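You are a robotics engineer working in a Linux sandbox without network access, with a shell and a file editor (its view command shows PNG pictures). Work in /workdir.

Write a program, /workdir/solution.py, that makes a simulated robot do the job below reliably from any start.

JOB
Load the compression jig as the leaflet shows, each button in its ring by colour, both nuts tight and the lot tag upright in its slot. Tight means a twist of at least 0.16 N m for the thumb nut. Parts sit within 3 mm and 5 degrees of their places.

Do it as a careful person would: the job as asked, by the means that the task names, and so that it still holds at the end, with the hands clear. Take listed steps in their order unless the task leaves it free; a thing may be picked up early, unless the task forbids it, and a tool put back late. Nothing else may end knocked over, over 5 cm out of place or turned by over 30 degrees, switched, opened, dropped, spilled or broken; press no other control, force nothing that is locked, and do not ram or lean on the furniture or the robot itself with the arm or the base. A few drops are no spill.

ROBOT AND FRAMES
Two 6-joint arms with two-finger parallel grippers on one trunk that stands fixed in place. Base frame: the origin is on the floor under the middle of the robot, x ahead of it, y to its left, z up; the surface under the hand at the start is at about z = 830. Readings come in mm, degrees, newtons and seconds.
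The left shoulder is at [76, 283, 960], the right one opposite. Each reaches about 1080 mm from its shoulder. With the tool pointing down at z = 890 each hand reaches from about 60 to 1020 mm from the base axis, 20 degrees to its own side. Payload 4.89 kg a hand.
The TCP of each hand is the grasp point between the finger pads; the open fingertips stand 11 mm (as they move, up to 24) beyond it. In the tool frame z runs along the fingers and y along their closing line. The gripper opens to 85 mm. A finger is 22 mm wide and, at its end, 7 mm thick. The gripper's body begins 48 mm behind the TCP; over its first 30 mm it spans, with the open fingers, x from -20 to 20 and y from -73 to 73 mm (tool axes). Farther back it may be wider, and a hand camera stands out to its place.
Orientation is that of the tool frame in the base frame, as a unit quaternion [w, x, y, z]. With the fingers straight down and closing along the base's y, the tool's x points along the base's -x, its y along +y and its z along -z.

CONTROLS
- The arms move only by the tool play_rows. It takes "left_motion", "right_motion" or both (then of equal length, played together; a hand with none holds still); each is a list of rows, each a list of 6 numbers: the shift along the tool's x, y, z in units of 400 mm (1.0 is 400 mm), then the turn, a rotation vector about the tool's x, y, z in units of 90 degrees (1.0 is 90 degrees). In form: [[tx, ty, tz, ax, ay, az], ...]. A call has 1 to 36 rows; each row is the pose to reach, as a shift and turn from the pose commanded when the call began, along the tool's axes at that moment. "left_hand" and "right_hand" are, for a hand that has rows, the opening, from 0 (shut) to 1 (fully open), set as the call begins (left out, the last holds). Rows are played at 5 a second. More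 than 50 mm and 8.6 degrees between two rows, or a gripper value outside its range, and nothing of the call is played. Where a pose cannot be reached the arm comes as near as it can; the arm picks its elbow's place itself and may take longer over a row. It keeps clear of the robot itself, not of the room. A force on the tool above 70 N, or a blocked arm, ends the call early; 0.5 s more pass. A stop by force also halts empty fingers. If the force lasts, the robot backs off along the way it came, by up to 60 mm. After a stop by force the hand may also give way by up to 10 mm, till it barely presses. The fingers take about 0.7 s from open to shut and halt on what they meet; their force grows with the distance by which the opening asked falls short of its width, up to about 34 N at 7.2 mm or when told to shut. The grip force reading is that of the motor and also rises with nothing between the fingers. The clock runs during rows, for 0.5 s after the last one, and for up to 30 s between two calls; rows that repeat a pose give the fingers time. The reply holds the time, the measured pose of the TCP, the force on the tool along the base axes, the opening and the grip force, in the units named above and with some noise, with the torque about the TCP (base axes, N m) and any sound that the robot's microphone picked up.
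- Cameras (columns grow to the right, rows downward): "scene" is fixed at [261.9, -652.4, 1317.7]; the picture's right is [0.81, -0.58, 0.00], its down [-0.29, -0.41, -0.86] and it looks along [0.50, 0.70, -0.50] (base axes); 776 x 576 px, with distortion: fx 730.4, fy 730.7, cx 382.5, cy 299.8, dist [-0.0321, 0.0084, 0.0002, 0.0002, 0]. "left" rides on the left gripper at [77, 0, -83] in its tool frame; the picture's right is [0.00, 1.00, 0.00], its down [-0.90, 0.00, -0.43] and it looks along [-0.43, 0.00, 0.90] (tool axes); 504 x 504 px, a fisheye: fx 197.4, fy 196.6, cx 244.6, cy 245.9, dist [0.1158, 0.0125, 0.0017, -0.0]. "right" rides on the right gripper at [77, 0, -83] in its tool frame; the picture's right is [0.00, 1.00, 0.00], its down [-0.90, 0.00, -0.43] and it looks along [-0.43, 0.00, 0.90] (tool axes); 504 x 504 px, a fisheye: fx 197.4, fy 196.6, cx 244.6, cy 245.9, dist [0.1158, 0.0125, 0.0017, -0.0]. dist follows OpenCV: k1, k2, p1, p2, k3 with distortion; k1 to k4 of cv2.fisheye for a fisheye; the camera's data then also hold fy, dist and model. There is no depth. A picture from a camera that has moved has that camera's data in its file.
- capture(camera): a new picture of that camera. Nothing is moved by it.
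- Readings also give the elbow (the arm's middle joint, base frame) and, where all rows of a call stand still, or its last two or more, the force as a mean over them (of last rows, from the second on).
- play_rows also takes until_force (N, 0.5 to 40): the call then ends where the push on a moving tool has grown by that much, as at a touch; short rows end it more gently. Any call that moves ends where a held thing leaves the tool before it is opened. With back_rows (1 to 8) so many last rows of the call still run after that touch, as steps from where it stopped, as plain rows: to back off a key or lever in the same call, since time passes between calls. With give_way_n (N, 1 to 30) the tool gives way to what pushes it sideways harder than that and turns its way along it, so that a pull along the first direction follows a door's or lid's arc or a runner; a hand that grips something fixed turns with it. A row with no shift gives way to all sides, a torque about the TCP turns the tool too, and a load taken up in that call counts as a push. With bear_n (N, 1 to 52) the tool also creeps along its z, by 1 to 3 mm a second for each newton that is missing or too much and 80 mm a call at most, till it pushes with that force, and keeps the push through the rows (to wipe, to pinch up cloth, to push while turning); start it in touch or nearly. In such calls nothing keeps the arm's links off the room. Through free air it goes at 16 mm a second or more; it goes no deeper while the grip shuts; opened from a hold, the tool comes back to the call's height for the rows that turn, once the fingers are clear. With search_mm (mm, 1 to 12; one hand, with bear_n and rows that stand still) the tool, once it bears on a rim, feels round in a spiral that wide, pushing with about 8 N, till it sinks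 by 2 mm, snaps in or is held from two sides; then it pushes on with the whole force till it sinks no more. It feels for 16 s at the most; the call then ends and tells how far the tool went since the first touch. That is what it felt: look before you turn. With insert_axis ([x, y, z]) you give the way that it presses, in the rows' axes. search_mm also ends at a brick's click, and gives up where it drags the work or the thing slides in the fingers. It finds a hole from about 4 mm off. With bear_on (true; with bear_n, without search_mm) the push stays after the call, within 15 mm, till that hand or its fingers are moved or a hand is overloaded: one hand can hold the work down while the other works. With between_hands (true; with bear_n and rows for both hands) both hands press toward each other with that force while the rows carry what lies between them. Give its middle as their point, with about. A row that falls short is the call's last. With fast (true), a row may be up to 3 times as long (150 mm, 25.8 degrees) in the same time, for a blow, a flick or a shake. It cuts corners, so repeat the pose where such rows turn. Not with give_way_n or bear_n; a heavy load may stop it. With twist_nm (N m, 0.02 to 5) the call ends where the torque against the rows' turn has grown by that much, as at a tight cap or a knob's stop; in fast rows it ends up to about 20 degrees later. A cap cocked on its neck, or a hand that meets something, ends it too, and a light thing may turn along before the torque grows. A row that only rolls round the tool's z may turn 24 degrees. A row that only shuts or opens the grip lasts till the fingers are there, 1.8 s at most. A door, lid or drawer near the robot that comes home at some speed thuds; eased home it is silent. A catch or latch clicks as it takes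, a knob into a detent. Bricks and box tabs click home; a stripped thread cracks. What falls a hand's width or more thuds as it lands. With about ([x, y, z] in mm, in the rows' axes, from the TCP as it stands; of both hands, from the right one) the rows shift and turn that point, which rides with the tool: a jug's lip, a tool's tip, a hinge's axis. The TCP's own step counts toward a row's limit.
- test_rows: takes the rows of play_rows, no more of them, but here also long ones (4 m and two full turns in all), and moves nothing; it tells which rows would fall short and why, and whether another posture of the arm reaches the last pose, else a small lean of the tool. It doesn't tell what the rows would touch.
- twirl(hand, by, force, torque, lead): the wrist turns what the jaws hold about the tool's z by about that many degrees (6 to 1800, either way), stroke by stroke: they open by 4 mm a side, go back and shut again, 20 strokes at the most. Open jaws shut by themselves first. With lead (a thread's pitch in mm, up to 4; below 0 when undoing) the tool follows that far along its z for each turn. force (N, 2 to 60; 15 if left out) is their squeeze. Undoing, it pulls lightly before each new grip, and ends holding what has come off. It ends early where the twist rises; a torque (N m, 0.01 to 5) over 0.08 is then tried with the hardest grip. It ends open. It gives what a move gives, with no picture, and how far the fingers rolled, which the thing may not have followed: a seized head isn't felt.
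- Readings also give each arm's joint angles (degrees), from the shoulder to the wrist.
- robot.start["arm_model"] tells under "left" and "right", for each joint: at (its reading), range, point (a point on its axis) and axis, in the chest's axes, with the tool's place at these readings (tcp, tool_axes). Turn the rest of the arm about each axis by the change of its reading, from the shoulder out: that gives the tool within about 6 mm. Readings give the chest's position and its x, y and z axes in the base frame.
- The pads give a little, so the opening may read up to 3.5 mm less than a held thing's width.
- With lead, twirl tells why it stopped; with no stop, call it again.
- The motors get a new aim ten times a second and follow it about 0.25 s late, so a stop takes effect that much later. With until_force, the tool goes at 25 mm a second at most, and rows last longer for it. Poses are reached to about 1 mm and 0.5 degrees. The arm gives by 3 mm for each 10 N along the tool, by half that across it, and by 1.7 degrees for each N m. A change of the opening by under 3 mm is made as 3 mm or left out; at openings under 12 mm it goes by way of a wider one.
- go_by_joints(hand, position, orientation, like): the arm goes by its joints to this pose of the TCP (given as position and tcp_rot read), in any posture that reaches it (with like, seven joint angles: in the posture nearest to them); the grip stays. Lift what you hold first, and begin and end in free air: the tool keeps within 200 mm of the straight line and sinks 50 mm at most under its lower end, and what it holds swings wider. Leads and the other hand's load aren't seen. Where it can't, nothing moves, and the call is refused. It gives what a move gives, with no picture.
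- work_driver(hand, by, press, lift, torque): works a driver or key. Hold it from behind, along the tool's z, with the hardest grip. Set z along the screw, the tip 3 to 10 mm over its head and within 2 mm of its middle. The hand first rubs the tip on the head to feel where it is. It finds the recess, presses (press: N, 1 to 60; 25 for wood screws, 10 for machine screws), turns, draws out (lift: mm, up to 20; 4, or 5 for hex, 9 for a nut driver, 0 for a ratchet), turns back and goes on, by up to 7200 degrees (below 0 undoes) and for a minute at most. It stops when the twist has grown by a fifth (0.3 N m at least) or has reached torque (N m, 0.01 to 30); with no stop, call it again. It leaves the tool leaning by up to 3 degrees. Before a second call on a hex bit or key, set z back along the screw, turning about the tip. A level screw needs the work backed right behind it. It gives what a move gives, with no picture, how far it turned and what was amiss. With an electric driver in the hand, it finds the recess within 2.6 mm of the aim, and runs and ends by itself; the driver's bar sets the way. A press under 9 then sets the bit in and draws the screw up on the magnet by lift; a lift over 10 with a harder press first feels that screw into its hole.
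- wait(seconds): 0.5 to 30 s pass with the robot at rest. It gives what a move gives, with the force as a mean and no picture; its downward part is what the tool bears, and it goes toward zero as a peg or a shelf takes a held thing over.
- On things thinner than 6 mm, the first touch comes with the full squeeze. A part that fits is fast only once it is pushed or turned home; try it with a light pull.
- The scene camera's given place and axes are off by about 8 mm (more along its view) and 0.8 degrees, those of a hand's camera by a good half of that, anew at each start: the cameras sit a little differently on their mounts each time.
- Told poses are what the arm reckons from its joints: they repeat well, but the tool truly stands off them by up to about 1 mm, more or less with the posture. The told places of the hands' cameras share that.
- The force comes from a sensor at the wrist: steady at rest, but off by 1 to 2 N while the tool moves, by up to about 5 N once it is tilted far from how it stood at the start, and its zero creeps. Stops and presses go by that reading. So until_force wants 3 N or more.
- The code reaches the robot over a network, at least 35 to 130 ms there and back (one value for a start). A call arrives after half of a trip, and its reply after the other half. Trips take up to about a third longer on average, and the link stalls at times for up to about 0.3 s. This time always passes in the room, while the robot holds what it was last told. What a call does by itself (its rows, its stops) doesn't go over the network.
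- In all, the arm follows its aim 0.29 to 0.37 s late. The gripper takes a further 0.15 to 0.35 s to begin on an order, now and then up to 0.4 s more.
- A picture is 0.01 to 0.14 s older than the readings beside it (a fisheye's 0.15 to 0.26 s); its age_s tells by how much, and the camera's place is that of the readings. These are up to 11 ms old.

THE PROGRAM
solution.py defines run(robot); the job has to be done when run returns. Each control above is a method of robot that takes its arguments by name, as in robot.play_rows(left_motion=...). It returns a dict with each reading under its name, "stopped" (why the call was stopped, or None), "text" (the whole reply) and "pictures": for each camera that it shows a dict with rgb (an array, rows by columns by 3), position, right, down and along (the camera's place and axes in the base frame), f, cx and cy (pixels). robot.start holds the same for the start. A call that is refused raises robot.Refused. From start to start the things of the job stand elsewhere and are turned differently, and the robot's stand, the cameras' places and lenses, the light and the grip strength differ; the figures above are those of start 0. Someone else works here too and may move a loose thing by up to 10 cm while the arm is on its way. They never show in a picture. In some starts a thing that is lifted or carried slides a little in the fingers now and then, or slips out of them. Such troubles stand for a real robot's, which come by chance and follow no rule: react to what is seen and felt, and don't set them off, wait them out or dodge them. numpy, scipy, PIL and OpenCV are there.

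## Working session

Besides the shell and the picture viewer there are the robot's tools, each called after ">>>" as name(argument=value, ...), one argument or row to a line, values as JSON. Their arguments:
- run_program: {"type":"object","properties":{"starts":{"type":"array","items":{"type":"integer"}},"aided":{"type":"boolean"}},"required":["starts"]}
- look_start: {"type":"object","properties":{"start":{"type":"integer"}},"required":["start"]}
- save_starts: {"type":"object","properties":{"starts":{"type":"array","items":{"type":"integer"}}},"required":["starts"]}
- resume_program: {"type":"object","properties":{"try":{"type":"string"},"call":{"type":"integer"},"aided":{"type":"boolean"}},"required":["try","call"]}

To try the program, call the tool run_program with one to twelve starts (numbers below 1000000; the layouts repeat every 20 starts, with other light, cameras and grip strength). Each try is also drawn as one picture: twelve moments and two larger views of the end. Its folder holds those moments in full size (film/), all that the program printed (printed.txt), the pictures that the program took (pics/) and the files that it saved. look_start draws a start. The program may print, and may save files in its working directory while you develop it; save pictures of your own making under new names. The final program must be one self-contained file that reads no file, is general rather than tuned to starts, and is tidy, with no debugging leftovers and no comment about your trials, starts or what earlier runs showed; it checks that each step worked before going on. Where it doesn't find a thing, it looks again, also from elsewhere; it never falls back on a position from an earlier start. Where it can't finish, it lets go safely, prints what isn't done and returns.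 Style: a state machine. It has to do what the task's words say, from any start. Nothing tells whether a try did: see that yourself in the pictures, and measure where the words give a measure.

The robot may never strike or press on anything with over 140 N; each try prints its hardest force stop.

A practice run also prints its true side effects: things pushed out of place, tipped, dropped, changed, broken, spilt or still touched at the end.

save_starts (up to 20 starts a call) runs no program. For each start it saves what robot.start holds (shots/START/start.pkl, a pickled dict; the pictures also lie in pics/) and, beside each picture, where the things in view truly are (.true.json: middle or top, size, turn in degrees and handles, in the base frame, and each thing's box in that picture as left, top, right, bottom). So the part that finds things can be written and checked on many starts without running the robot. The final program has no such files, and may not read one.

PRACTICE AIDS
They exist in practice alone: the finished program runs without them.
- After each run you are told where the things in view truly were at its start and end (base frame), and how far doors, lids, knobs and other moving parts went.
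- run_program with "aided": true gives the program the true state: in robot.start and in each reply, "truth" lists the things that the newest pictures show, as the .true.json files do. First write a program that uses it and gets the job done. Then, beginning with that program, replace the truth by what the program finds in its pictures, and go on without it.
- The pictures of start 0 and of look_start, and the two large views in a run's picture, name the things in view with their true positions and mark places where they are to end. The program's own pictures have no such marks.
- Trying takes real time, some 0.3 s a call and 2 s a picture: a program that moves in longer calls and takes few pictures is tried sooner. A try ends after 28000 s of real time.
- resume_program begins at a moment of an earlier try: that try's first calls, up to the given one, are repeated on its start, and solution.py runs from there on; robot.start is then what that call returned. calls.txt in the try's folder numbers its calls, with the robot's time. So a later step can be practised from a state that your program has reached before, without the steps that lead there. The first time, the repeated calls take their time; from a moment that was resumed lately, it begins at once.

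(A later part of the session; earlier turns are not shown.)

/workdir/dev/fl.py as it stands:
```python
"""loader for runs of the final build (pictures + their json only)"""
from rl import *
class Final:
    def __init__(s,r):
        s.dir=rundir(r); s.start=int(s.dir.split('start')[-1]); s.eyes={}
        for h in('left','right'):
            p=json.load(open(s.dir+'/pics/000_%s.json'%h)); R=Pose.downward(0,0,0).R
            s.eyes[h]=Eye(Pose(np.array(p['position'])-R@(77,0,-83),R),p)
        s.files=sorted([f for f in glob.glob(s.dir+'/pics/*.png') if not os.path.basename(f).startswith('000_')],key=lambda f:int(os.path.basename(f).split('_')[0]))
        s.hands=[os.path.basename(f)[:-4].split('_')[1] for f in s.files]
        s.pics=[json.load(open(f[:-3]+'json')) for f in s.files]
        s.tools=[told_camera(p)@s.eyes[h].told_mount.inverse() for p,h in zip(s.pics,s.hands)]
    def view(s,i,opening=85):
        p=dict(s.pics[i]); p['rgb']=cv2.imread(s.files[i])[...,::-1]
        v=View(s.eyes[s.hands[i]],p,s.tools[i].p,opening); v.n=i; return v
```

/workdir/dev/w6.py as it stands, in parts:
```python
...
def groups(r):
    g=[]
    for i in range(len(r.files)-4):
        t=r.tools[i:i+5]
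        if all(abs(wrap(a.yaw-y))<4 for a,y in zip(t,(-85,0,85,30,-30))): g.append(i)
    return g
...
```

```bash
cd /workdir; cat dev/src/a_geometry.py dev/src/b_models.py dev/src/c_vision.py
```

```text
"""Load the compression jig as its leaflet shows.

The program is a state machine (see Job). It surveys the bench with the hand
cameras, calibrates them on the engraved rings, and then takes each step of the
leaflet through FIND, PICK, CARRY, FIT and CHECK. Lengths are in mm and angles
in degrees, in the robot's base frame unless said otherwise.
"""
import functools
import itertools
from collections import Counter
from dataclasses import dataclass, field
from enum import Enum, auto

import cv2
import numpy as np
from scipy.spatial.transform import Rotation

# Heights of the surfaces.
BENCH = 830.0
TRAY = BENCH + 8.0
BASE_TOP = BENCH + 18.0
SLOT_TOP = BENCH + 30.0
POST_TOP = BENCH + 71.0

# The jig, in its own frame: x along the rings, the slot at the (-x, -y) corner.
RING_PITCH = 36.0
RING_RADIUS = 15.85
POST_X = 66.0
SLOT_XY = (-62.0, -46.0)
THREAD_PITCH = 1.25
NUT_TRAVEL = 8.5  # from where a nut rests on its post down to the platen
NUT_TORQUE = 0.28  # N m; tight is 0.16 or more

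# Colours as red, green and blue at any brightness; the buttons' as they look in a slight glare.
BENCH_COLOUR = (1.07, 1.0, 1.015)
BUTTON_COLOURS = {"pink": (1.36, 1.0, 1.06), "white": (1.02, 1.0, 0.97), "blue": (0.75, 1.0, 1.23),
                  "red": (2.35, 1.0, 0.89), "yellow": (1.17, 1.0, 0.52), "green": (0.66, 1.0, 0.76)}

FINGER_WIDTH = 22.0
YAW_LIMIT = 115.0
STEEP = 75.0  # a round part that tilts more than this stands on its edge

UP = np.array([0.0, 0.0, 1.0])


# ---------------------------------------------------------------- geometry

def unit(v):
    return v / (np.linalg.norm(v, axis=-1, keepdims=True) + 1e-12)


def turn(vector):
    """Rotation matrix of a rotation vector in degrees."""
    return Rotation.from_rotvec(np.asarray(vector, float), degrees=True).as_matrix()


def wrap(angle, period=360.0):
    return (angle + period / 2) % period - period / 2


def heading(angle):
    return np.array([np.cos(np.radians(angle)), np.sin(np.radians(angle)), 0.0])


def gap(a, b):
    """Distance of two points as seen from above."""
    return float(np.hypot(a[0] - b[0], a[1] - b[1]))


class Pose:
    """A rigid frame: rotation R and origin p."""

    def __init__(self, p=(0, 0, 0), R=np.eye(3)):
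        self.p = np.array(p, float)
        self.R = np.array(R, float)

    @staticmethod
    def level(x, y, z, yaw=0.0):
        return Pose((x, y, z), turn(UP * yaw))

    @staticmethod
    def downward(x, y, z, yaw=0.0):
        """The tool pointing down; at yaw 0 its camera is on the robot's side."""
        return Pose((x, y, z), turn(UP * yaw) @ np.diag([-1.0, 1.0, -1.0]))

    def __matmul__(self, other):
        return Pose(self.R @ other.p + self.p, self.R @ other.R)

    def inverse(self):
        return Pose(-self.R.T @ self.p, self.R.T)

    def apply(self, points):
        return np.asarray(points, float) @ self.R.T + self.p

    def local(self, points):
        return (np.asarray(points, float) - self.p) @ self.R

    def shifted(self, by):
        return Pose(self.p + by, self.R)

    def at_height(self, z):
        return Pose((self.p[0], self.p[1], z), self.R)

    def nudged(self, twist):
        """Shifted by twist[:3] and turned about its own origin by twist[3:]."""
        return Pose(self.p + twist[:3], turn(twist[3:]) @ self.R)

    def twist_to(self, other):
        rotation = Rotation.from_matrix(other.R @ self.R.T)
        return np.r_[other.p - self.p, rotation.as_rotvec(degrees=True)]

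    @property
    def yaw(self):
        return float(np.degrees(np.arctan2(-self.R[0, 1], self.R[1, 1])))

    @property
    def tilt(self):
        """The angle of the z axis from the vertical, up or down."""
        return float(np.degrees(np.arccos(min(1.0, abs(self.R[2, 2])))))


HALF_TURN = Pose.level(0, 0, 0, 180)


# ------------------------------------------------------------- part models

class Outline:
    """Points on a part's edges, in a frame at the middle of its top.

    facing holds two directions for each point: it shows to a camera on either
    side, or to any if both are zero. Line points lie on a thin dark line, all
    others on a step of colour.
    """

    def __init__(self, points, tangents, line=False, weight=1.0, facing=0.0):
        self.points = np.asarray(points, float)
        self.tangents = np.broadcast_to(tangents, self.points.shape)
        self.facing = np.broadcast_to(facing, (len(self.points), 2, 3))
        self.line = np.broadcast_to(line, len(self.points))
        self.weight = np.broadcast_to(weight, len(self.points))

    def __add__(self, other):
        names = ("points", "tangents", "line", "weight", "facing")
        return Outline(*(np.concatenate([getattr(self, n), getattr(other, n)]) for n in names))


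def circle(radius, count, x=0.0, z=0.0, side=False, end=0, **style):
    """A circle that shows from its side, from its upper (1) or lower (-1) end, or always."""
    angles = (np.arange(count) + 0.5) * 2 * np.pi / count
    outward = np.c_[np.cos(angles), np.sin(angles), np.zeros(count)]
    facing = np.stack(np.broadcast_arrays(outward * side, UP * end), 1)
    return Outline(radius * outward + (x, 0, z), np.cross(UP, outward), facing=facing, **style)


def polyline(corners, spacing, **style):
    points, tangents = [], []
    corners = np.asarray(corners, float)
    for a, b in zip(corners[:-1], corners[1:]):
        count = max(1, round(np.linalg.norm(b - a) / spacing))
        points.append(a + (np.arange(count)[:, None] + 0.5) / count * (b - a))
        tangents.append(np.tile(unit(b - a), (count, 1)))
    return Outline(np.concatenate(points), np.concatenate(tangents), **style)


def rectangle(half_x, half_y, spacing, middle=(0, 0, 0), **style):
    signs = np.array([(-1, -1, 0), (1, -1, 0), (1, 1, 0), (-1, 1, 0), (-1, -1, 0)])
    return polyline(signs * (half_x, half_y, 0) + middle, spacing, **style)


@dataclass(frozen=True)
class Kind:
    """A kind of part. The fingers close on its width, down to a depth under its top.

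    The rim is how far down from the top it has that width. A round part has a
    second outline for when it stands on its edge, with its y level.
    """
    name: str
    length: float
    width: float
    height: float
    rim: float
    depth: float = 0.0
    bore: float = 0.0
    outline: Outline = field(default=None, compare=False)
    on_edge: Outline = field(default=None, compare=False)

    @property
    def round(self):
        return self.length == self.width

    def outline_in(self, pose):
        return self.on_edge if self.round and pose.tilt > STEEP else self.outline


def wheel(radius, top, bottom):
    """The two rims of a cylinder that lies on its side, and its flanks as seen from above."""
    flanks = [polyline([(0, y, top), (0, y, bottom)], 1.5) for y in (-radius, radius)]
    return (circle(radius, 40, z=top, side=True, end=1) + circle(radius, 40, z=bottom, side=True, end=-1)
            + flanks[0] + flanks[1])


def round_kind(name, diameter, height, rim, depth, bevel, bore=0.0, hub=0.0):
    outline = (circle(diameter / 2 - bevel, 40, side=True, end=1)
               + circle(diameter / 2 - 0.3, 40, z=0.3 - rim, side=True, end=-1, weight=0.4))
    if bore:
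        outline += circle(bore / 2, 24, end=1) + circle(bore / 2, 24, z=-height, end=-1)
    if hub:
        outline += circle(hub / 2, 24, z=-height, end=-1, weight=0.4)
    return Kind(name, diameter, diameter, height, rim, depth, bore, outline,
                wheel(diameter / 2 - 0.2, -0.2, 0.2 - rim))


def tag_edges(side):
    """The tag's contour as seen from one side of it."""
    top = polyline([(-17, -1.2 * side, 0), (17, -1.2 * side, 0)], 1.5, facing=(0, 5 * side, 0.5))
    ends = [polyline([(x, 0, -2), (x, 0, -26)], 2, facing=(0, side, 0)) for x in (-18.4, 18.4)]
    return top + ends[0] + ends[1]


RINGS = (circle(RING_RADIUS, 40, x=-RING_PITCH, line=True) + circle(RING_RADIUS, 40, line=True)
         + circle(RING_RADIUS, 40, x=RING_PITCH, line=True))
BASE_EDGE = rectangle(89.2, 54.3, 5, weight=0.25)
SLOT_EDGE = rectangle(18.8, 3.2, 3, (*SLOT_XY, SLOT_TOP - BASE_TOP), weight=0.25)
PLATEN_EDGE = (rectangle(79.5, 24.6, 5, weight=0.25)
               + circle(5.0, 16, x=-POST_X, weight=0.5) + circle(5.0, 16, x=POST_X, weight=0.5))

JIG = Kind("jig", 180, 110, 18, rim=18, outline=RINGS + BASE_EDGE)
LOADED_JIG = Kind("jig", 180, 110, 18, rim=18, outline=BASE_EDGE + SLOT_EDGE)
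PLATEN = Kind("platen", 160, 50, 8, rim=8, depth=15, outline=RINGS + PLATEN_EDGE)
SPACER = round_kind("spacer", 20, 9.4, rim=9.4, depth=8, bevel=0.3, bore=9.3)
BUTTON = round_kind("button", 29, 12.5, rim=12.5, depth=11, bevel=0.25)
NUT = round_kind("thumb nut", 30, 16, rim=10.5, depth=11.5, bevel=0.8, bore=8.1, hub=14)
TAG = Kind("lot tag", 36, 2, 42, rim=15, depth=15, outline=tag_edges(1) + tag_edges(-1))
FALLEN_TAG = Kind("lot tag", 42, 36, 2, rim=2, depth=2, outline=rectangle(21, 18, 2))  # x toward its top


def cocked(angle, slid=0.0):
    """The tag's turn in its own plane, about the bottom corner that this leaves lowest."""
    corner = Pose((np.copysign(TAG.length / 2, angle), 0, -TAG.height - slid))
    return corner @ Pose(R=turn((0, angle, 0))) @ corner.inverse()


@dataclass(eq=False)
class Step:
    """A step of the leaflet: a part, and its seat's place and floor on the jig."""
    kind: Kind
    x: float
    y: float
    floor: float
    colour: str = None

    @property
    def seat(self):
        return Pose.level(self.x, self.y, self.floor + self.kind.height - BASE_TOP)

    def __str__(self):
        name = f"{self.colour} {self.kind.name}" if self.colour else self.kind.name
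        return f"{name} at {self.x:+.0f} mm, {self.floor - BASE_TOP:.0f} mm over the base"


def leaflet():
    """The steps in their order; the colours run from the slot's end."""
    steps, floor = [], BASE_TOP
    for colours in (("pink", "white", "blue"), ("red", "yellow", "green")):
        steps += [Step(SPACER, x, 0, floor) for x in (-POST_X, POST_X)]
        steps += [Step(BUTTON, RING_PITCH * (i - 1), 0, floor, colour) for i, colour in enumerate(colours)]
        steps.append(Step(PLATEN, 0, 0, floor + BUTTON.height))
        floor += BUTTON.height + PLATEN.height
    steps += [Step(NUT, x, 0, floor) for x in (-POST_X, POST_X)]
    return steps + [Step(TAG, *SLOT_XY, BASE_TOP)]


# ---------------------------------------------------------------- pictures

def finger_reach(opening):
    """How far the fingertips stand beyond the TCP at this opening."""
    return float(np.interp(opening, (0, 8, 20, 27, 36, 45, 60, 85),
                           (23.6, 24.0, 23.9, 23.5, 22.7, 21.4, 18.4, 10.5)))


def told_camera(picture):
    axes = np.array([picture["right"], picture["down"], picture["along"]], float).T
    return Pose(picture["position"], Rotation.from_matrix(axes).as_matrix())


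def sample(image, pixels, mode=cv2.INTER_LINEAR):
    """The image's values at pixels, an array of shape (rows, columns, 2)."""
    return cv2.remap(image, np.asarray(pixels, np.float32), None, mode, borderMode=cv2.BORDER_REPLICATE)


def edge_field(image, softness):
    """Edge directions as doubled angles, of length near 1 on any clear edge; in a glare a faint one will do."""
    smooth = cv2.GaussianBlur(image, (0, 0), 0.7)
    softness = softness * np.clip((255 - smooth.min(2, keepdims=True)) / 25, 0.2, 1)
    gx = cv2.Sobel(smooth, cv2.CV_32F, 1, 0) / 8
    gy = cv2.Sobel(smooth, cv2.CV_32F, 0, 1) / 8
    doubled = np.dstack([(gx * gx - gy * gy).mean(2), 2 * (gx * gy).mean(2)])
    size = np.linalg.norm(doubled, axis=2, keepdims=True) + 1e-6
    return doubled / size * np.sqrt(size) / (np.sqrt(size) + softness)


class Eye:
    """A hand camera: where it is told to sit on the tool, and where it does."""

    def __init__(self, tool, picture):
        self.told_mount = tool.inverse() @ told_camera(picture)
        self.mount = self.told_mount
        self.calibrated = False


class View:
    """One picture of a hand camera."""

    def __init__(self, eye, picture, position, opening):
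        self.eye = eye
        self.opening = opening
        self.tool = Pose(position, told_camera(picture).R @ eye.told_mount.R.T)
        self.image = np.asarray(picture["rgb"], np.float32)
        self.focal = np.array([picture["f"], picture["fy"]], float)
        self.centre = np.array([picture["cx"], picture["cy"]], float)
        self.lens = np.r_[np.asarray(picture["dist"], float)[::-1], 1.0]
        self.covers = []

    def balance(self):
        """The gains that undo the camera's colour cast, as judged by the bench, which fills most of the picture."""
        pixels = self.image[(self.image.min(2) > 20) & (self.image.max(2) < 250)]
        cast = np.median(pixels / pixels[:, 1:2], axis=0) / BENCH_COLOUR
        return cast.max() / cast

    def edges(self):
        return edge_field(self.image, 4.0)

    def roughness(self):
        """Near 1 along edges, near 0 on plain surfaces and on their soft highlights."""
        band = abs(cv2.GaussianBlur(self.image, (0, 0), 1.2) - cv2.GaussianBlur(self.image, (0, 0), 2.5)).max(2)
        return cv2.dilate(band ** 2 / (band ** 2 + 5.0 ** 2), np.ones((3, 3), np.uint8))

    @property
    def camera(self):
        return self.tool @ self.eye.mount

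    def project(self, points):
        q = self.camera.local(points)
        radius = np.hypot(q[..., 0], q[..., 1]) + 1e-9
        angle = np.arctan2(radius, q[..., 2])
        scale = angle * np.polyval(self.lens, angle ** 2) / radius
        return q[..., :2] * scale[..., None] * self.focal + self.centre

    def cover(self, pose, kind):
        """Note a part whose top hides what lies under it."""
        self.covers.append((pose, kind.length / 2 + 3, kind.width / 2 + 3))

    def shows(self, points):
        """Which points are in the picture, clear of the gripper and the covers."""
        points = np.asarray(points, float)
        seen = unit(self.camera.local(points))[..., 2] > np.cos(np.radians(63))
        eye = self.eye.mount.p
        ray = self.tool.local(points) - eye
        run = np.maximum(-ray[..., 0], 1e-6)
        front = eye + ray * np.minimum((eye[0] - 13) / run, 1)[..., None]
        back = eye + ray * np.minimum((eye[0] + 12) / run, 1)[..., None]
        free = (front[..., 0] > 13.01) | (front[..., 2] > finger_reach(self.opening) + 2)
        between = (np.maximum(abs(front[..., 1]), abs(back[..., 1])) < self.opening / 2 - 0.5)
        seen &= free | (between & (front[..., 2] > -22))
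        for pose, half_x, half_y in self.covers:
            eye, q = pose.local(self.camera.p), pose.local(points)
            hit = eye + (q - eye) * (eye[2] / (eye[2] - q[..., 2]))[..., None]
            seen &= (q[..., 2] > -1) | (abs(hit[..., 0]) > half_x) | (abs(hit[..., 1]) > half_y)
        return seen

    def colours(self, points):
        """The colours at a list or a grid of points."""
        pixels = self.project(points)
        colours = sample(self.image, pixels.reshape(-1, *pixels.shape[-2:])).reshape(np.shape(points))
        return np.minimum(colours * self.balance, 255)

    def plan(self, grid):
        """The picture as seen from straight above, on a grid of level points."""
        return sample(self.image, self.project(grid), cv2.INTER_CUBIC)

    def draw(self, outline, pose):
        """The outline's visible points: their indices, pixels and normals."""
        points = pose.apply(outline.points)
        facing = ((outline.facing @ pose.R.T) * unit(self.camera.p - points)[:, None]).sum(2).max(1)
        index = np.flatnonzero(self.shows(points) & (facing >= 0.2 * outline.facing.any((1, 2))))
        pixels = self.project(points[index])
        along = unit(self.project(points[index] + 0.1 * outline.tangents[index] @ pose.R.T) - pixels)
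        return index, pixels, np.c_[along[:, 1], -along[:, 0]]

    def match(self, outline, pose, shifts):
        """How well the outline lies on edges, for each of these shifts of its pose.

        All directions of edge count alike, so that a straight line is no match for a thin oval.
        """
        index, pixels, normals = self.draw(outline, pose)
        if len(index) < 12:
            return np.zeros(len(shifts))
        moved = np.float32(self.project(pose.p + shifts) - self.project(pose.p))
        places = np.tile(moved, len(index)) + np.float32(pixels).ravel()
        edges = sample(self.edges, places.reshape(len(shifts), -1, 2))
        doubled = np.c_[normals[:, 0] ** 2 - normals[:, 1] ** 2, 2 * normals[:, 0] * normals[:, 1]]
        weight = outline.weight[index]
        weight = weight / (abs(normals @ normals.T) ** 8 @ weight + 0.05 * weight.sum())
        return edges.reshape(len(shifts), -1) @ (doubled * weight[:, None]).ravel() / weight.sum()

    def trace(self, outline, pose, reach):
        """Find the edge within reach pixels of each visible point of the outline."""
        index, pixels, normals = self.draw(outline, pose)
        if not len(index):
            return Marks(self, index, pixels, normals, np.zeros(0))
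        offsets = np.arange(-reach - 1.75, reach + 1.76, 0.25)
        across = pixels[:, None] + offsets[None, :, None] * normals[:, None]
        aside = 0.7 * np.c_[-normals[:, 1], normals[:, 0]][:, None]
        profile = sum(sample(self.image, across + k * aside, cv2.INTER_CUBIC) for k in (-1, 0, 1)) / 3
        grey = profile.mean(2)
        before, after = grey[:, :-12], grey[:, 12:]
        dip = (before + after) / 2 - grey[:, 6:-6] - 0.3 * abs(before - after)
        step = np.sqrt(((profile[:, 9:-3] - profile[:, 3:-9]) ** 2).mean(2))
        response = np.where(outline.line[index, None], dip, step)
        offsets = offsets[6:-6]
        peak = (response[:, 1:-1] >= response[:, :-2]) & (response[:, 1:-1] >= response[:, 2:])
        nearness = 1 / (1 + (offsets[1:-1] / reach) ** 2)
        best = (response[:, 1:-1] * peak * nearness).argmax(1)
        rows = np.arange(len(index))
        a, b, c = (response[rows, best + k] for k in range(3))
        offset = offsets[best + 1] + 0.25 * np.clip((a - c) / (2 * (a - 2 * b + c) - 1e-9), -1, 1)
        strength = np.where(peak[rows, best] & (b > 4), b / (abs(b) + 10), 0.0)
        return Marks(self, index, pixels + offset[:, None] * normals, normals, strength)


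@dataclass
class Marks:
    """Where one view shows the edges of an outline."""
    view: View
    index: np.ndarray
    pixels: np.ndarray
    normals: np.ndarray
    strength: np.ndarray

    def misses(self, points):
        return ((self.view.project(points) - self.pixels) * self.normals).sum(1)


LOOSE = 50.0
LEVEL_PLAY = np.array([LOOSE, LOOSE, 0.01, 0.01, 0.01, LOOSE])
EDGE_NOISE = 0.4


def align(views, outline, pose, play, reaches=(3, 2, 1.5, 1.5), prior=None, eye=None):
    """Move the pose until the outline lies on the edges in all views.

    play is how far each of its six freedoms may stray from the prior pose.
    With an eye, that camera's mount is adjusted along with it.
    """
    prior = prior or pose
    for reach in reaches:
        traced = [view.trace(outline, pose, reach) for view in views]
        for _ in range(3):
            stiffness = np.r_[1 / np.asarray(play, float) ** 2, np.full(6, 1e12)]
            strayed = np.r_[prior.twist_to(pose), np.zeros(6)]
            if eye:
                stiffness[6:] = 1 / np.array([8, 8, 8, 0.8, 0.8, 0.8]) ** 2
                strayed[6:] = eye.told_mount.twist_to(eye.mount)
            matrix, pull = np.diag(stiffness), -stiffness * strayed
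            for marks in traced:
                points = pose.apply(outline.points[marks.index])
                miss = marks.misses(points)
                slope = np.stack([marks.misses(points + 0.01 * e) - miss for e in np.eye(3)], 1) / 0.01
                spin = np.radians(np.cross(points - pose.p, slope))
                swing = np.radians(np.cross(points - marks.view.camera.p, slope))
                axes = marks.view.tool.R
                jacobian = np.hstack([slope, spin, -slope @ axes, -swing @ axes])
                weight = marks.strength * outline.weight[marks.index] / EDGE_NOISE ** 2
                weight = weight / (1 + (miss / (0.3 * reach)) ** 2)
                matrix += jacobian.T @ (jacobian * weight[:, None])
                pull -= jacobian.T @ (miss * weight)
            change = np.linalg.solve(matrix, pull)
            pose = pose.nudged(change[:6])
            if eye:
                eye.mount = eye.mount.nudged(change[6:])
    return pose


def support(views, outline, pose, within=0.8):
    """The share of the outline's visible points that lie on an edge."""
    found = visible = 0.0
    for view in views:
        marks = view.trace(outline, pose, 2)
        close = abs(marks.misses(pose.apply(outline.points[marks.index]))) < within
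        found += outline.weight[marks.index] @ (close & (marks.strength > 0))
        visible += outline.weight[marks.index].sum()
    return found / max(visible, 0.15 * outline.weight.sum() * len(views), 1e-9)


def level_grid(middle, half_x, half_y, z, spacing=1.0):
    """Points on a level plane; x grows along the columns, y along the rows."""
    x, y = np.meshgrid(middle[0] + np.arange(-half_x, half_x + 0.01, spacing),
                       middle[1] + np.arange(-half_y, half_y + 0.01, spacing))
    return np.dstack([x, y, np.full_like(x, z)])


def peaks(response, least, apart):
    """Rows and columns of the local maxima, the highest first."""
    top = cv2.dilate(response, np.ones((2 * apart + 1, 2 * apart + 1), np.uint8))
    places = np.argwhere((response >= top) & (response > least))
    return places[np.argsort(-response[places[:, 0], places[:, 1]])]


def annulus(radius, blur):
    """A ring-shaped kernel of sum 1, and the angle of each of its cells."""
    y, x = np.mgrid[-20:21, -20:21]
    ring = np.exp(-0.5 * ((np.hypot(x, y) - radius) / blur) ** 2)
    return (ring / ring.sum()).astype(np.float32), np.arctan2(y, x).astype(np.float32)
```

```bash
cd /workdir; cat dev/src/h_job.py
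```

```text
# ----------------------------------------------------------------- the job

class State(Enum):
    SURVEY = auto()
    NEXT = auto()
    FIND = auto()
    SEARCH = auto()
    PICK = auto()
    SET_ASIDE = auto()
    HAND_OVER = auto()
    CARRY = auto()
    FIT = auto()
    TIGHTEN = auto()
    REGRIP = auto()
    UNSCREW = auto()
    CHECK = auto()
    RECOVER = auto()
    FINISH = auto()
    DONE = auto()


# How often one step may enter a state before the job is given up.
PATIENCE = {State.SURVEY: 3, State.FIND: 40, State.SEARCH: 6, State.PICK: 12, State.CARRY: 14,
            State.REGRIP: 5, State.UNSCREW: 3, State.CHECK: 14, State.RECOVER: 14}


class Job:
    """The state machine; each state is the method of its name and gives the next state."""

    def __init__(self, robot):
        self.robot = robot
        self.hands = [Hand(robot, "left"), Hand(robot, "right")]
        self.hand = self.hands[0]
        self.bench = Bench()
        self.steps = leaflet()
        self.visits = Counter()
        self.step = None
        self.part = None      # the sighting of the part in work
        self.views = []       # the close views of that part
        self.blocked = []     # grasps that have failed on it
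        self.held = None      # its pose in the tool's frame, while it is held
        self.lost_at = None   # where a part was last known to be

    def run(self):
        state = State.SURVEY
        while state is not State.DONE:
            self.visits[self.step, state] += 1
            if self.visits[self.step, state] > PATIENCE.get(state, np.inf):
                print(f"{self.step or 'survey'}: giving up at {state.name}")
                state = State.FINISH
            try:
                state = getattr(self, state.name.lower())()
            except (Setback, self.robot.Refused) as setback:
                print(f"{self.step or 'survey'}: {setback}")
                state = State.RECOVER

    # The states.

    def survey(self):
        """Look over the bench, calibrate both cameras and take stock."""
        bench = self.bench
        bench.views, ringed = [], []
        for hand in self.hands:
            views, seen = self.sweep(self.use(hand), 50 * (self.visits[None, State.SURVEY] - 1))
            bench.views += views
            ringed += seen
        ringed = sorted(distinct(ringed, 40), key=lambda part: (part.kind is PLATEN, part.middle[0]))
        for hand in reversed(self.hands):
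            for part in ringed:
                wanted = not hand.eye.calibrated or part.kind is JIG and bench.jig is None
                if wanted and hand.reaches(Pose.downward(*part.middle[:2], POST_TOP + 40)):
                    self.calibrate_on(self.use(hand), part)
            if not hand.eye.calibrated:
                raise Setback(f"the {hand.name} camera could not be calibrated")
        if bench.jig is None:
            raise Setback("the jig was not found")
        self.take_stock(bench.views)
        bench.measure()
        return State.NEXT

    def next(self):
        to_do = [step for step in self.steps if step not in self.bench.done]
        if not to_do:
            return State.FINISH
        self.step = to_do[0]
        self.bench.deck = self.step.floor
        self.blocked = []
        return State.FIND

    def find(self):
        """Take a close look at the most promising sighting of the part that is needed."""
        bench = self.bench
        plans = [(part, self.plan(part, self.hands)) for part in bench.stock if self.needed(part)]
        plans = [(part, plan) for part, plan in plans if plan]
        if not plans:
            return State.SEARCH
        guess, plan = max(plans, key=lambda entry: entry[0].score + 0.2 * entry[1].direct + bench.astray(entry[0]))
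        plain = guess.score > 0.45 and guess.level
        yaws = self.two_sides(State.FIND, 50) if plain else (-90, -30, 30, 90)
        self.views = self.use(plan.hand).look_around(guess.middle, yaws)
        bench.forget(guess)
        self.part = self.identify(self.views, guess)
        if self.part is None or self.part.score < 0.21:
            if guess.score > 0.3:
                self.lost_at = guess.middle
            return State.FIND
        bench.note([self.part])
        ready = self.part in bench.stock and self.needed(self.part) and self.plan(self.part, [self.hand])
        return State.PICK if ready else State.FIND

    def search(self):
        """Look again for what is missing: first where it was lost, then everywhere, each time from new places."""
        self.bench.tumbled = True
        if self.lost_at is None:
            for hand in self.hands:
                views, _ = self.sweep(self.use(hand), 55 * self.visits[self.step, State.SEARCH] % 160 - 40)
                self.take_stock(views)
        else:
            hand = self.use(self.nearest_hands(self.lost_at)[0])
            x, y = min(self.lost_at[0], self.bench.back - 40), self.lost_at[1]
            self.lost_at = None
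            self.take_stock([hand.look_from((x + dx, y + dy), LOOKOUT - 30, yaw) for dx, dy, yaw in (
                (-60, -10, 90), (40, -10, 90), (40, 0, 0), (40, 10, -90), (-60, 10, -90))])
        return State.NEXT

    def pick(self):
        """Come down over the part and take it."""
        hand, part = self.hand, self.part
        grasp = self.plan(part, [hand]).grasp
        hand.travel(grasp.at_height(OVERHEAD), grasp_opening(part.kind), settle=1)
        self.blocked.append(grasp)
        hand.feel(grasp, settle=2)
        short = np.linalg.norm(hand.pose.p - grasp.p) > 2.8
        depth = -part.pose.local(hand.pose.apply((0, 0, finger_reach(hand.opening))))[2]
        if short and (part.kind is not PLATEN or depth < 3):
            raise Setback("something is in the way of the fingers")
        self.bench.forget(part)
        self.held = in_tool(hand.pose, part)
        self.held.p[1] = 0.0
        if short or part.kind is FALLEN_TAG:
            hand.pinch()
        else:
            hand.grip(0)
        if not hand.grips(part.kind):
            raise Setback("the part is not between the fingers")
        if not self.lift():
            return State.CHECK
        self.blocked = []
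        square = hand.holds(part.kind) and (part.level or part.kind in (PLATEN, TAG))
        if not (square and self.direct(hand, part, self.held)):
            return State.SET_ASIDE
        return State.HAND_OVER if part.kind is FALLEN_TAG or part.upturned else State.CARRY

    def set_aside(self):
        """Put the held part down, to be taken afresh: flat, and where both hands can get it."""
        hand, kind = self.hand, self.part.kind
        spot = self.part.pose if kind in (PLATEN, TAG) else self.resting_place(kind)
        if kind.round:
            lean = wrap(np.degrees(np.arctan2(self.held.R[0, 2], -self.held.R[2, 2])), 180)
            most = 35 if abs(lean) > 55 else 25
            tool = Pose.downward(0, 0, 0) @ Pose(R=turn((0, np.clip(lean, -most, most), 0)))
            goal = tool.shifted(spot.p - UP * kind.rim / 2 - (tool @ self.held).apply((0, 0, -kind.rim / 2)))
        else:
            ways = (spot,) if kind is FALLEN_TAG else (spot, spot @ HALF_TURN)
            goal = min((way @ self.held.inverse() for way in ways),
                       key=lambda pose: abs(wrap(pose.yaw - hand.pose.yaw)))
        hand.travel(goal.at_height(self.carrying_height()), settle=0)
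        if not hand.feel(goal.shifted(-8 * UP)):
            raise Setback("the part has not touched down")
        self.let_go()
        self.bench.note([Sighting(kind, spot, 1, self.part.colour)])
        return State.FIND

    def hand_over(self):
        """Pass a fallen tag or an upturned nut to the other hand, which takes it by its top."""
        giver, taker, kind = self.hand, self.partner(self.hand), self.step.kind
        spot = self.resting_place(kind)
        meeting = np.array([max(self.bench.front + 60, 520), 0, BENCH + 210])
        lean = (FACE_TO_FACE if kind is NUT else 45) * taker.side
        top = self.held.apply((FALLEN_TAG.length / 2, 0, -1)) if kind is TAG else self.held.p
        offer = Pose(meeting, turn((lean, 0, 0))) @ Pose.downward(0, 0, 0, 90 * taker.side) @ Pose(-top)
        take = Pose(meeting, turn((-lean, 0, 0))) @ plain_hold(kind).inverse()
        back = Pose((0, 0, -70))
        giver.travel(Pose.downward(*offer.p, 90 * taker.side), settle=0)
        giver.move(offer, settle=3)
        taker.travel(Pose.downward(*(take @ back).p), grasp_opening(kind), settle=0)
        taker.move(take @ back, settle=3)
        taker.feel(take.shifted(giver.pose.apply(top) - meeting), settle=2)
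        taker.grip(0)
        if taker.holds(kind):
            self.hand, self.part, self.held = taker, Sighting(kind, spot, 1), plain_hold(kind)
        self.partner(self.hand).grip(55)
        for hand in (taker, giver):
            hand.move(hand.pose @ back, settle=0)
        for hand, yaw in ((taker, 0), (giver, 90 * taker.side)):
            hand.move(Pose.downward(*hand.pose.p, yaw), settle=0)
        self.use(self.hand)
        return State.CARRY if self.hand is taker and self.seating(taker, self.held) else State.SET_ASIDE

    def carry(self):
        """Bring the part over its seat, and see how it is held and where the jig is."""
        hand, kind = self.hand, self.part.kind
        over = self.seating(hand, self.held).at_height(self.carrying_height())
        if kind is PLATEN:  # straight over the jig it would hide it
            over = over @ Pose((0, np.copysign(30, over.local(hand.shoulder)[1]), 0))
        hand.travel(over)
        view = hand.look()
        if kind is not TAG:
            seen = locate_held(view, kind, self.held)
            self.held = in_tool(view.tool, seen, level=seen.pose.tilt < 12)
            if seen.pose.tilt >= 12:
                return State.SET_ASIDE
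        if not self.track_jig([view]):
            self.relocate_jig()
        return State.FIT if hand.holds(kind) and self.seating(hand, self.held) else State.SET_ASIDE

    def fit(self):
        """Lower the part into its seat; where it meets a rim, let it find its way in."""
        hand, step = self.hand, self.step
        goal = self.seating(hand, self.held)
        rim = {BUTTON: step.floor, TAG: SLOT_TOP}.get(step.kind, POST_TOP) - step.floor
        home = NUT_TRAVEL if step.kind is NUT else 0.0
        hand.move(goal.at_height(self.carrying_height()))
        if step.kind is TAG:
            self.lead_in(goal)
        hand.feel(goal.shifted(-9 * UP))
        for options, over in (({"give_way_n": 3}, home), ({"search_mm": 4}, rim - 4), ({"give_way_n": 3}, home)):
            if step.kind is not BUTTON and max(over, home) + 1.5 < hand.pose.p[2] - goal.p[2] < rim + 10:
                hand.press(8, **options)
                hand.feel(hand.pose.at_height(goal.p[2] - 9))
        short, aside = hand.pose.p[2] - goal.p[2] - home, gap(hand.pose.p, goal.p)
        if not (-7 if step.kind is NUT else -10) < short < (10 if step.kind is TAG else 7) or aside > 5:
            raise Setback(f"the part stops {short:.0f} mm over its seat and {aside:.0f} mm beside it")
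        if step.kind is NUT:
            if not hand.catch_thread():
                raise Setback("the nut has not caught its thread")
            self.held = None
            return State.TIGHTEN
        felt = step.kind is SPACER and hand.holds(SPACER) and abs(short) < 3  # the post must be in its bore
        self.let_go()
        if felt:
            self.bench.complete(step)
        return State.NEXT if felt else State.CHECK

    def tighten(self):
        """Run the nut down its post until it takes the full twist."""
        hand = self.hand
        post = hand.pose.p
        for _ in range(5):
            if hand.twirl(720) or not hand.grips(NUT):
                hand.rise(OVERHEAD)
                return State.CHECK
            hand.move(Pose.downward(*post[:2], hand.pose.p[2]))
        print(f"{self.step}: it does not come tight")
        return State.UNSCREW

    def regrip(self):
        """Go back to a nut that stands high on its post: to run it down, or failing that to take it off."""
        grasp = grasp_pose(self.part, 0)
        self.hand.travel(grasp.at_height(OVERHEAD), grasp_opening(NUT))
        self.hand.feel(grasp)
        return State.TIGHTEN if self.visits[self.step, State.REGRIP] % 2 else State.UNSCREW

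    def unscrew(self):
        """Take the nut between the fingers off its post, to be put on afresh."""
        hand = self.hand
        post = hand.pose.p
        for _ in range(5):
            if hand.twirl(-720):
                self.held = plain_hold(NUT)
                return State.RECOVER
            hand.move(Pose.downward(*post[:2], hand.pose.p[2]))
        print(f"{self.step}: it does not come off")
        return State.FINISH

    def check(self):
        """See that the part sits where it belongs, and that the buttons beside it still do."""
        bench, step = self.bench, self.step
        yaws = tag_yaws(bench.jig) if step.kind is TAG else self.two_sides(State.CHECK, 40)
        views = self.hand.look_around(bench.jig.p if step.kind is BUTTON else (bench.jig @ step.seat).p, yaws)
        if not self.track_jig(views) and self.relocate_jig() > 5:
            return State.CHECK
        bench.complete(step)
        following = State.NEXT
        to_see = bench.buttons(step.floor) if step.kind is BUTTON else [step]
        while to_see:
            other = to_see.pop()
            seat = bench.jig @ other.seat
            seen = locate_seated(views, other.kind, seat)
            there = seen.score > (0.19 if other.kind is SPACER else 0.25)
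            if there and sits_right(seen, seat):
                continue
            print(f"{other}: it does not sit right")
            bench.done.remove(other)
            if not there:
                self.lost_at, following = seat.p, State.SEARCH
                to_see += bench.buttons(other.floor - BUTTON.height) if other.kind is PLATEN else []
            elif other.kind is NUT:
                self.part, following = seen, State.REGRIP
            else:
                bench.note([Sighting(other.kind, seen.pose, 1, other.colour)])
        return following

    def recover(self):
        """Get the hand clear, with or without its part, and look for a part that has got away."""
        hand = self.hand
        if self.step is None:
            hand.rise(LOOKOUT)
            return State.SURVEY
        if self.held is None:
            hand.rise(OVERHEAD)
            return State.FIND
        hand.grip(0)
        if not hand.grips(self.part.kind):
            self.let_go()  # the fingers may have shut on something else
            if self.bench.on_jig(hand.pose.p, 20):
                return State.CHECK
            self.lost_at = hand.pose.p
            return State.SEARCH
        self.use(hand)
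        if not self.lift():
            return State.CHECK
        upright = self.part.kind is self.step.kind and self.part.level and not self.part.upturned
        again = self.visits[self.step, State.RECOVER] % 2 and upright and self.seating(hand, self.held)
        return State.CARRY if again else State.SET_ASIDE

    def finish(self):
        """Put down what is still held, get the hands clear and tell what is left undone."""
        actions = [self.set_aside] if self.held is not None else []
        for action in actions + [hand.park for hand in self.hands]:
            try:
                action()
            except (Setback, self.robot.Refused) as setback:
                print(f"While clearing away: {setback}")
        for step in self.steps:
            if step not in self.bench.done:
                print(f"Not done: {step}")
        return State.DONE

    # Looking.

    def two_sides(self, state, spread):
        """The yaws for a pair of views; they change each time a state is repeated, as a glare may spoil one."""
        middle = (-30, 0, 30)[self.visits[self.step, state] % 3]
        return middle - spread, middle + spread

    def sweep(self, hand, offset):
        """Views over this hand's half of the bench, and the jig and platens in them."""
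        views, ringed = [], []
        rows, places = [500, 690], [470, 310, 150, -10]
        for x in rows:
            for y in places:
                views.append(hand.look_from((x, hand.side * (y + offset)), LOOKOUT, -90 * hand.side))
                ringed += ringed_parts(views[-1])
            places.reverse()
            farthest = max((part.middle[0] for part in ringed), default=0)
            if len(rows) == 2 and x == rows[-1] and farthest > x + 70:
                rows.append(farthest - 10)
        return views, ringed

    def calibrate_on(self, hand, part):
        x, y, _ = part.middle
        views = [hand.look_from((x + dx, y + dy), OVERHEAD + dz, yaw) for dx, dy, dz, yaw in (
            (0, 0, 0, -85), (0, 0, 0, 0), (0, 0, 0, 85), (-40, 40, 40, 30), (-40, -40, -20, -30))]
        top = BASE_TOP if part.kind is JIG else TRAY + 16
        pose = calibrate(views, part.kind, Pose.level(x, y, top, part.pose.yaw))
        if pose and part.kind is JIG:
            self.bench.jig = face_slot(views, pose)

    def take_stock(self, views):
        bench = self.bench
        ringed = distinct([part for view in views for part in ringed_parts(view)], 40)
        bench.note(part for part in ringed if part.kind is PLATEN and gap(part.middle, bench.jig.p) > 10)
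        bench.note(loose_parts(views, bench))

    def identify(self, views, guess):
        """What these views show at the place of an earlier sighting."""
        if guess.kind is PLATEN:
            pose = align(views, PLATEN.outline, guess.pose, (LOOSE, LOOSE, 10, 3, 3, LOOSE), (5, 3, 2, 1.5))
            score = min(support([view], PLATEN.outline, pose) for view in views)
            return Sighting(PLATEN, pose, score) if score > 0.72 else None
        slot = self.bench.jig @ self.steps[-1].seat
        if guess.kind is TAG and gap(guess.middle, slot.p) < 20:
            return locate_seated(views, TAG, slot)
        if guess.kind.round:
            return identify_round(views, guess.middle, self.bench.rests, within=12)
        return identify_tag(views, guess.middle, self.bench.rests, guess.kind)

    def track_jig(self, views):
        """Whether the jig still stands where it did; several views also follow its creep."""
        bench = self.bench
        for view in views:
            if self.step.floor > BASE_TOP or self.step.kind is TAG:
                view.cover(bench.jig.at_height(max(self.step.floor, POST_TOP - 12)), PLATEN)
            if self.held is not None:
                view.cover(view.tool @ self.held, self.part.kind)
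        shifts = level_grid((0, 0), 30, 30, 0, 1.5).reshape(-1, 3)
        scores = np.mean([view.match(LOADED_JIG.outline, bench.jig, shifts) for view in views], axis=0)
        there = scores.max() > 0.45 and np.linalg.norm(shifts[scores.argmax()]) < 2.5
        if there and len(views) > 1:
            bench.jig = align(views, LOADED_JIG.outline, bench.jig, (0.3, 0.3, 0.01, 0.01, 0.01, 0.2), (2, 1.5))
        for view in views:
            view.covers.clear()
        return there

    def relocate_jig(self):
        """Look at the jig from both sides, past what the hand holds; gives how far it has been moved."""
        before = self.bench.jig
        opening = 85 if self.held is None else None
        views = [self.hand.look_from(before.p + (0, y, 0), LOOKOUT - 30, 0, opening) for y in (-130, 130)]
        if not self.track_jig(views):
            places = level_grid((0, 0), 100, 100, 0, 20).reshape(-1, 3)
            poses = [before @ Pose.level(*place, yaw) for place in places for yaw in range(-40, 41, 4)]
            self.bench.jig = locate(views, LOADED_JIG, poses, 10).pose.at_height(BASE_TOP)
            if not self.track_jig(views):
                self.bench.jig = before
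                raise Setback("the jig is not to be seen")
        return gap(before.p, self.bench.jig.p)

    # Planning and handling.

    def partner(self, hand):
        return self.hands[1 - self.hands.index(hand)]

    def use(self, hand):
        """Work with this hand, the other one being out of its way."""
        self.partner(hand).park()
        self.hand = hand
        return hand

    def nearest_hands(self, point):
        return sorted(self.hands, key=lambda hand: gap(hand.shoulder, point))

    def needed(self, part):
        """Whether it is the step's part, or stands so steeply that it has to be laid flat to tell."""
        steep = part.pose.tilt > 50 and part.score > 0.21
        return steep or (part.kind.name, part.colour) == (self.step.kind.name, self.step.colour)

    def carrying_height(self):
        """The TCP's height at which the held part clears the jig."""
        return POST_TOP + 16 + self.part.kind.height + self.held.p[2]

    def seating(self, hand, held):
        """The tool's pose that has a part held like this in its seat, if the hand gets there."""
        seat = self.bench.jig @ self.step.seat
        seats = [Pose(seat.p)] if self.step.kind is NUT else [seat, seat @ HALF_TURN]
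        poses = [seat @ held.inverse() for seat in seats]
        lift = (POST_TOP + 16 - self.step.floor) * UP
        poses = [pose for pose in poses if abs(pose.yaw) < YAW_LIMIT and hand.reaches(pose.shifted(lift))]
        return min(poses, key=lambda pose: abs(pose.yaw), default=None)

    def direct(self, hand, part, held):
        """Whether a part that is held like this gets to its seat without being put down."""
        if part.kind is FALLEN_TAG:
            return held.R[0, 0] < 0 and self.seating(self.partner(hand), plain_hold(TAG)) is not None
        return part.upturned or self.seating(hand, held) is not None

    def plan(self, part, hands):
        """How one of these hands can take a part, if possible in a direct way."""
        options = [grasp for grasp in grasps(part, self.views, self.bench.tall_things())
                   if not any(gap(grasp.p, failed.p) < 2 and abs(wrap(grasp.yaw - failed.yaw, 180)) < 12
                              for failed in self.blocked)]
        hands = [hand for hand in self.nearest_hands(part.middle) if hand in hands]
        able = [(hand, grasp) for grasp in options for hand in hands if hand.reaches(grasp.shifted(30 * UP))]
        for hand, grasp in able:
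            if self.direct(hand, part, in_tool(grasp, part, level=True)):
                return Plan(hand, grasp, True)
        return Plan(*able[0], False) if able else None

    def resting_place(self, kind):
        """A clear spot for a part near the hand, if possible in reach of the other hand too."""
        spots = self.bench.clear_spots(kind, self.hand.pose.p)
        for hands in (self.hands, [self.hand]):
            for spot in spots:
                if all(hand.spare_reach(Pose.downward(*spot.p[:2], OVERHEAD)) > 30 for hand in hands):
                    return spot
        raise Setback("there is no room to lay the part down")

    def lead_in(self, goal):
        """Put one corner of the tag into the slot, bring it to the slot's end, and stand the tag up there."""
        def tool(along, high, angle, slid=0.0):
            offset = Pose((along, 0, high + slid))
            return goal @ self.held @ offset @ cocked(angle, slid) @ self.held.inverse()

        hand = self.hand
        end = min((-1, 1), key=lambda end: tool(0, 0, 10 * end).tilt + 90 * (not hand.reaches(tool(0, 30, 10 * end))))
        hand.move(tool(-4 * end, 30, 10 * end), settle=0)
        dipped = tool(-4 * end, 8, 10 * end)
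        slid = hand.pose.p[2] - dipped.p[2] + 2 if hand.feel(dipped) else 0.0
        path = ((-4, 10), (-1, 10), (1.6, 10), (1.6, 10), (1.8, 7), (2, 4), (2.3, 1), (2.3, 1), (0, 0), (0, 0))
        hand.play([tool(along * end, 8, angle * end, slid) for along, angle in path])

    def lift(self):
        """Raise the held part; gives whether it came. What is stuck on the jig is left there."""
        hand, height = self.hand, self.carrying_height()
        if self.bench.on_jig(hand.pose.p) and hand.pose.p[2] < height - 5:
            if hand.move(hand.pose.at_height(height), until_force=10):
                self.let_go()
                return False
        hand.rise(height)
        return True

    def let_go(self):
        hand = self.hand
        hand.grip(self.part.kind.width + 11)
        self.held = None
        hand.rise(OVERHEAD)


def run(robot):
    Job(robot).run()
```

```bash
cd /workdir/dev; cat rl.py | head -60; cat > w7.py <<'EOF'
from w6 import *
r=Final('/workdir/runs/058_start122') if os.path.isdir('/workdir/runs/058_start122') else None
G=groups(r); print(G,[r.hands[i] for i in G])
ims=[]
for i in G:
    ims.append(np.hstack([cv2.imread(r.files[k])[60:400,80:420] for k in range(i,i+5)]))
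cv2.imwrite('/workdir/dev/a.png',np.vstack(ims[:4]))
EOF
python3 w7.py
```

```text
"""offline loader for runs made with hook.py"""
import pickle, glob, os, json, time, sys
from sol import *
np.set_printoptions(precision=2,suppress=True,linewidth=200)
def show(im,name='a.png'): cv2.imwrite('/workdir/dev/'+name,np.clip(im,0,255).astype(np.uint8)[...,::-1])
def rundir(r):
    return r if os.path.isdir(r) else sorted(glob.glob('/workdir/runs/%s*'%r))[-1]
class Run:
    def __init__(s,r):
        s.dir=rundir(r); s.D=pickle.load(open(s.dir+'/log.pkl','rb')); s.log=s.D['log']
        s.files=sorted([f for f in glob.glob(s.dir+'/pics/*.png') if not os.path.basename(f).startswith('000_')],key=lambda f:int(os.path.basename(f).split('_')[0]))
        s.files=s.files[len(s.files)-len(s.log):]
        s.eyes={}
        for h,(t,m) in s.D['eyes'].items():
            e=Eye.__new__(Eye); e.told_mount=Pose(*t); e.mount=Pose(*m); e.calibrated=True; s.eyes[h]=e
        s.jig=s.D['jig'] and Pose(*s.D['jig'])
        s.start=int(s.dir.split('start')[-1])
    def view(s,i):
        e=s.log[i]; pic=dict(e['pic']); pic['rgb']=cv2.imread(s.files[i])[...,::-1]
        v=View(s.eyes[e['hand']],pic,e['p'],e['opening']); v.n=i; return v
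    def truth0(s):
        return json.load(open('/workdir/shots/%d/pics/000_scene.true.json'%(s.start%20)))['things']
def overlay(v,items,centre=None,half=60,scale=4):
    """items: (outline,pose,colour)"""
    c=v.project(np.array(centre)) if centre is not None else np.array([252,252])
    x0,y0=int(c[0]-half),int(c[1]-half)
    M=np.array([[scale,0,-x0*scale+scale/2-.5],[0,scale,-y0*scale+scale/2-.5]],float)
    im=cv2.warpAffine(v.image,M,(int(2*half*scale),int(2*half*scale)),flags=cv2.INTER_CUBIC).clip(0,255).astype(np.uint8).copy()
    for o,p,col in items:
        _,px,_=v.draw(o,p)
        for q in px: cv2.circle(im,tuple(np.round(M@np.r_[q,1]).astype(int).tolist()),1,col,-1)
    cv2.putText(im,str(getattr(v,'n','')),(3,14),0,0.5,(255,0,255),1)
    return im
def tile(ims,cols=4):
    ims=list(ims); ims+= [np.zeros_like(ims[0])]*(-len(ims)%cols)
    return np.vstack([np.hstack(ims[i:i+cols]) for i in range(0,len(ims),cols)])
def F(s): return 'None' if s is None else '%s %s %s tilt %.0f yaw %.1f s %.2f'%(s.kind.name,s.colour or '',s.middle.round(1),s.pose.tilt,s.pose.yaw,s.score)
[24, 29, 58, 63, 68] ['right', 'right', 'right', 'right', 'left']
```

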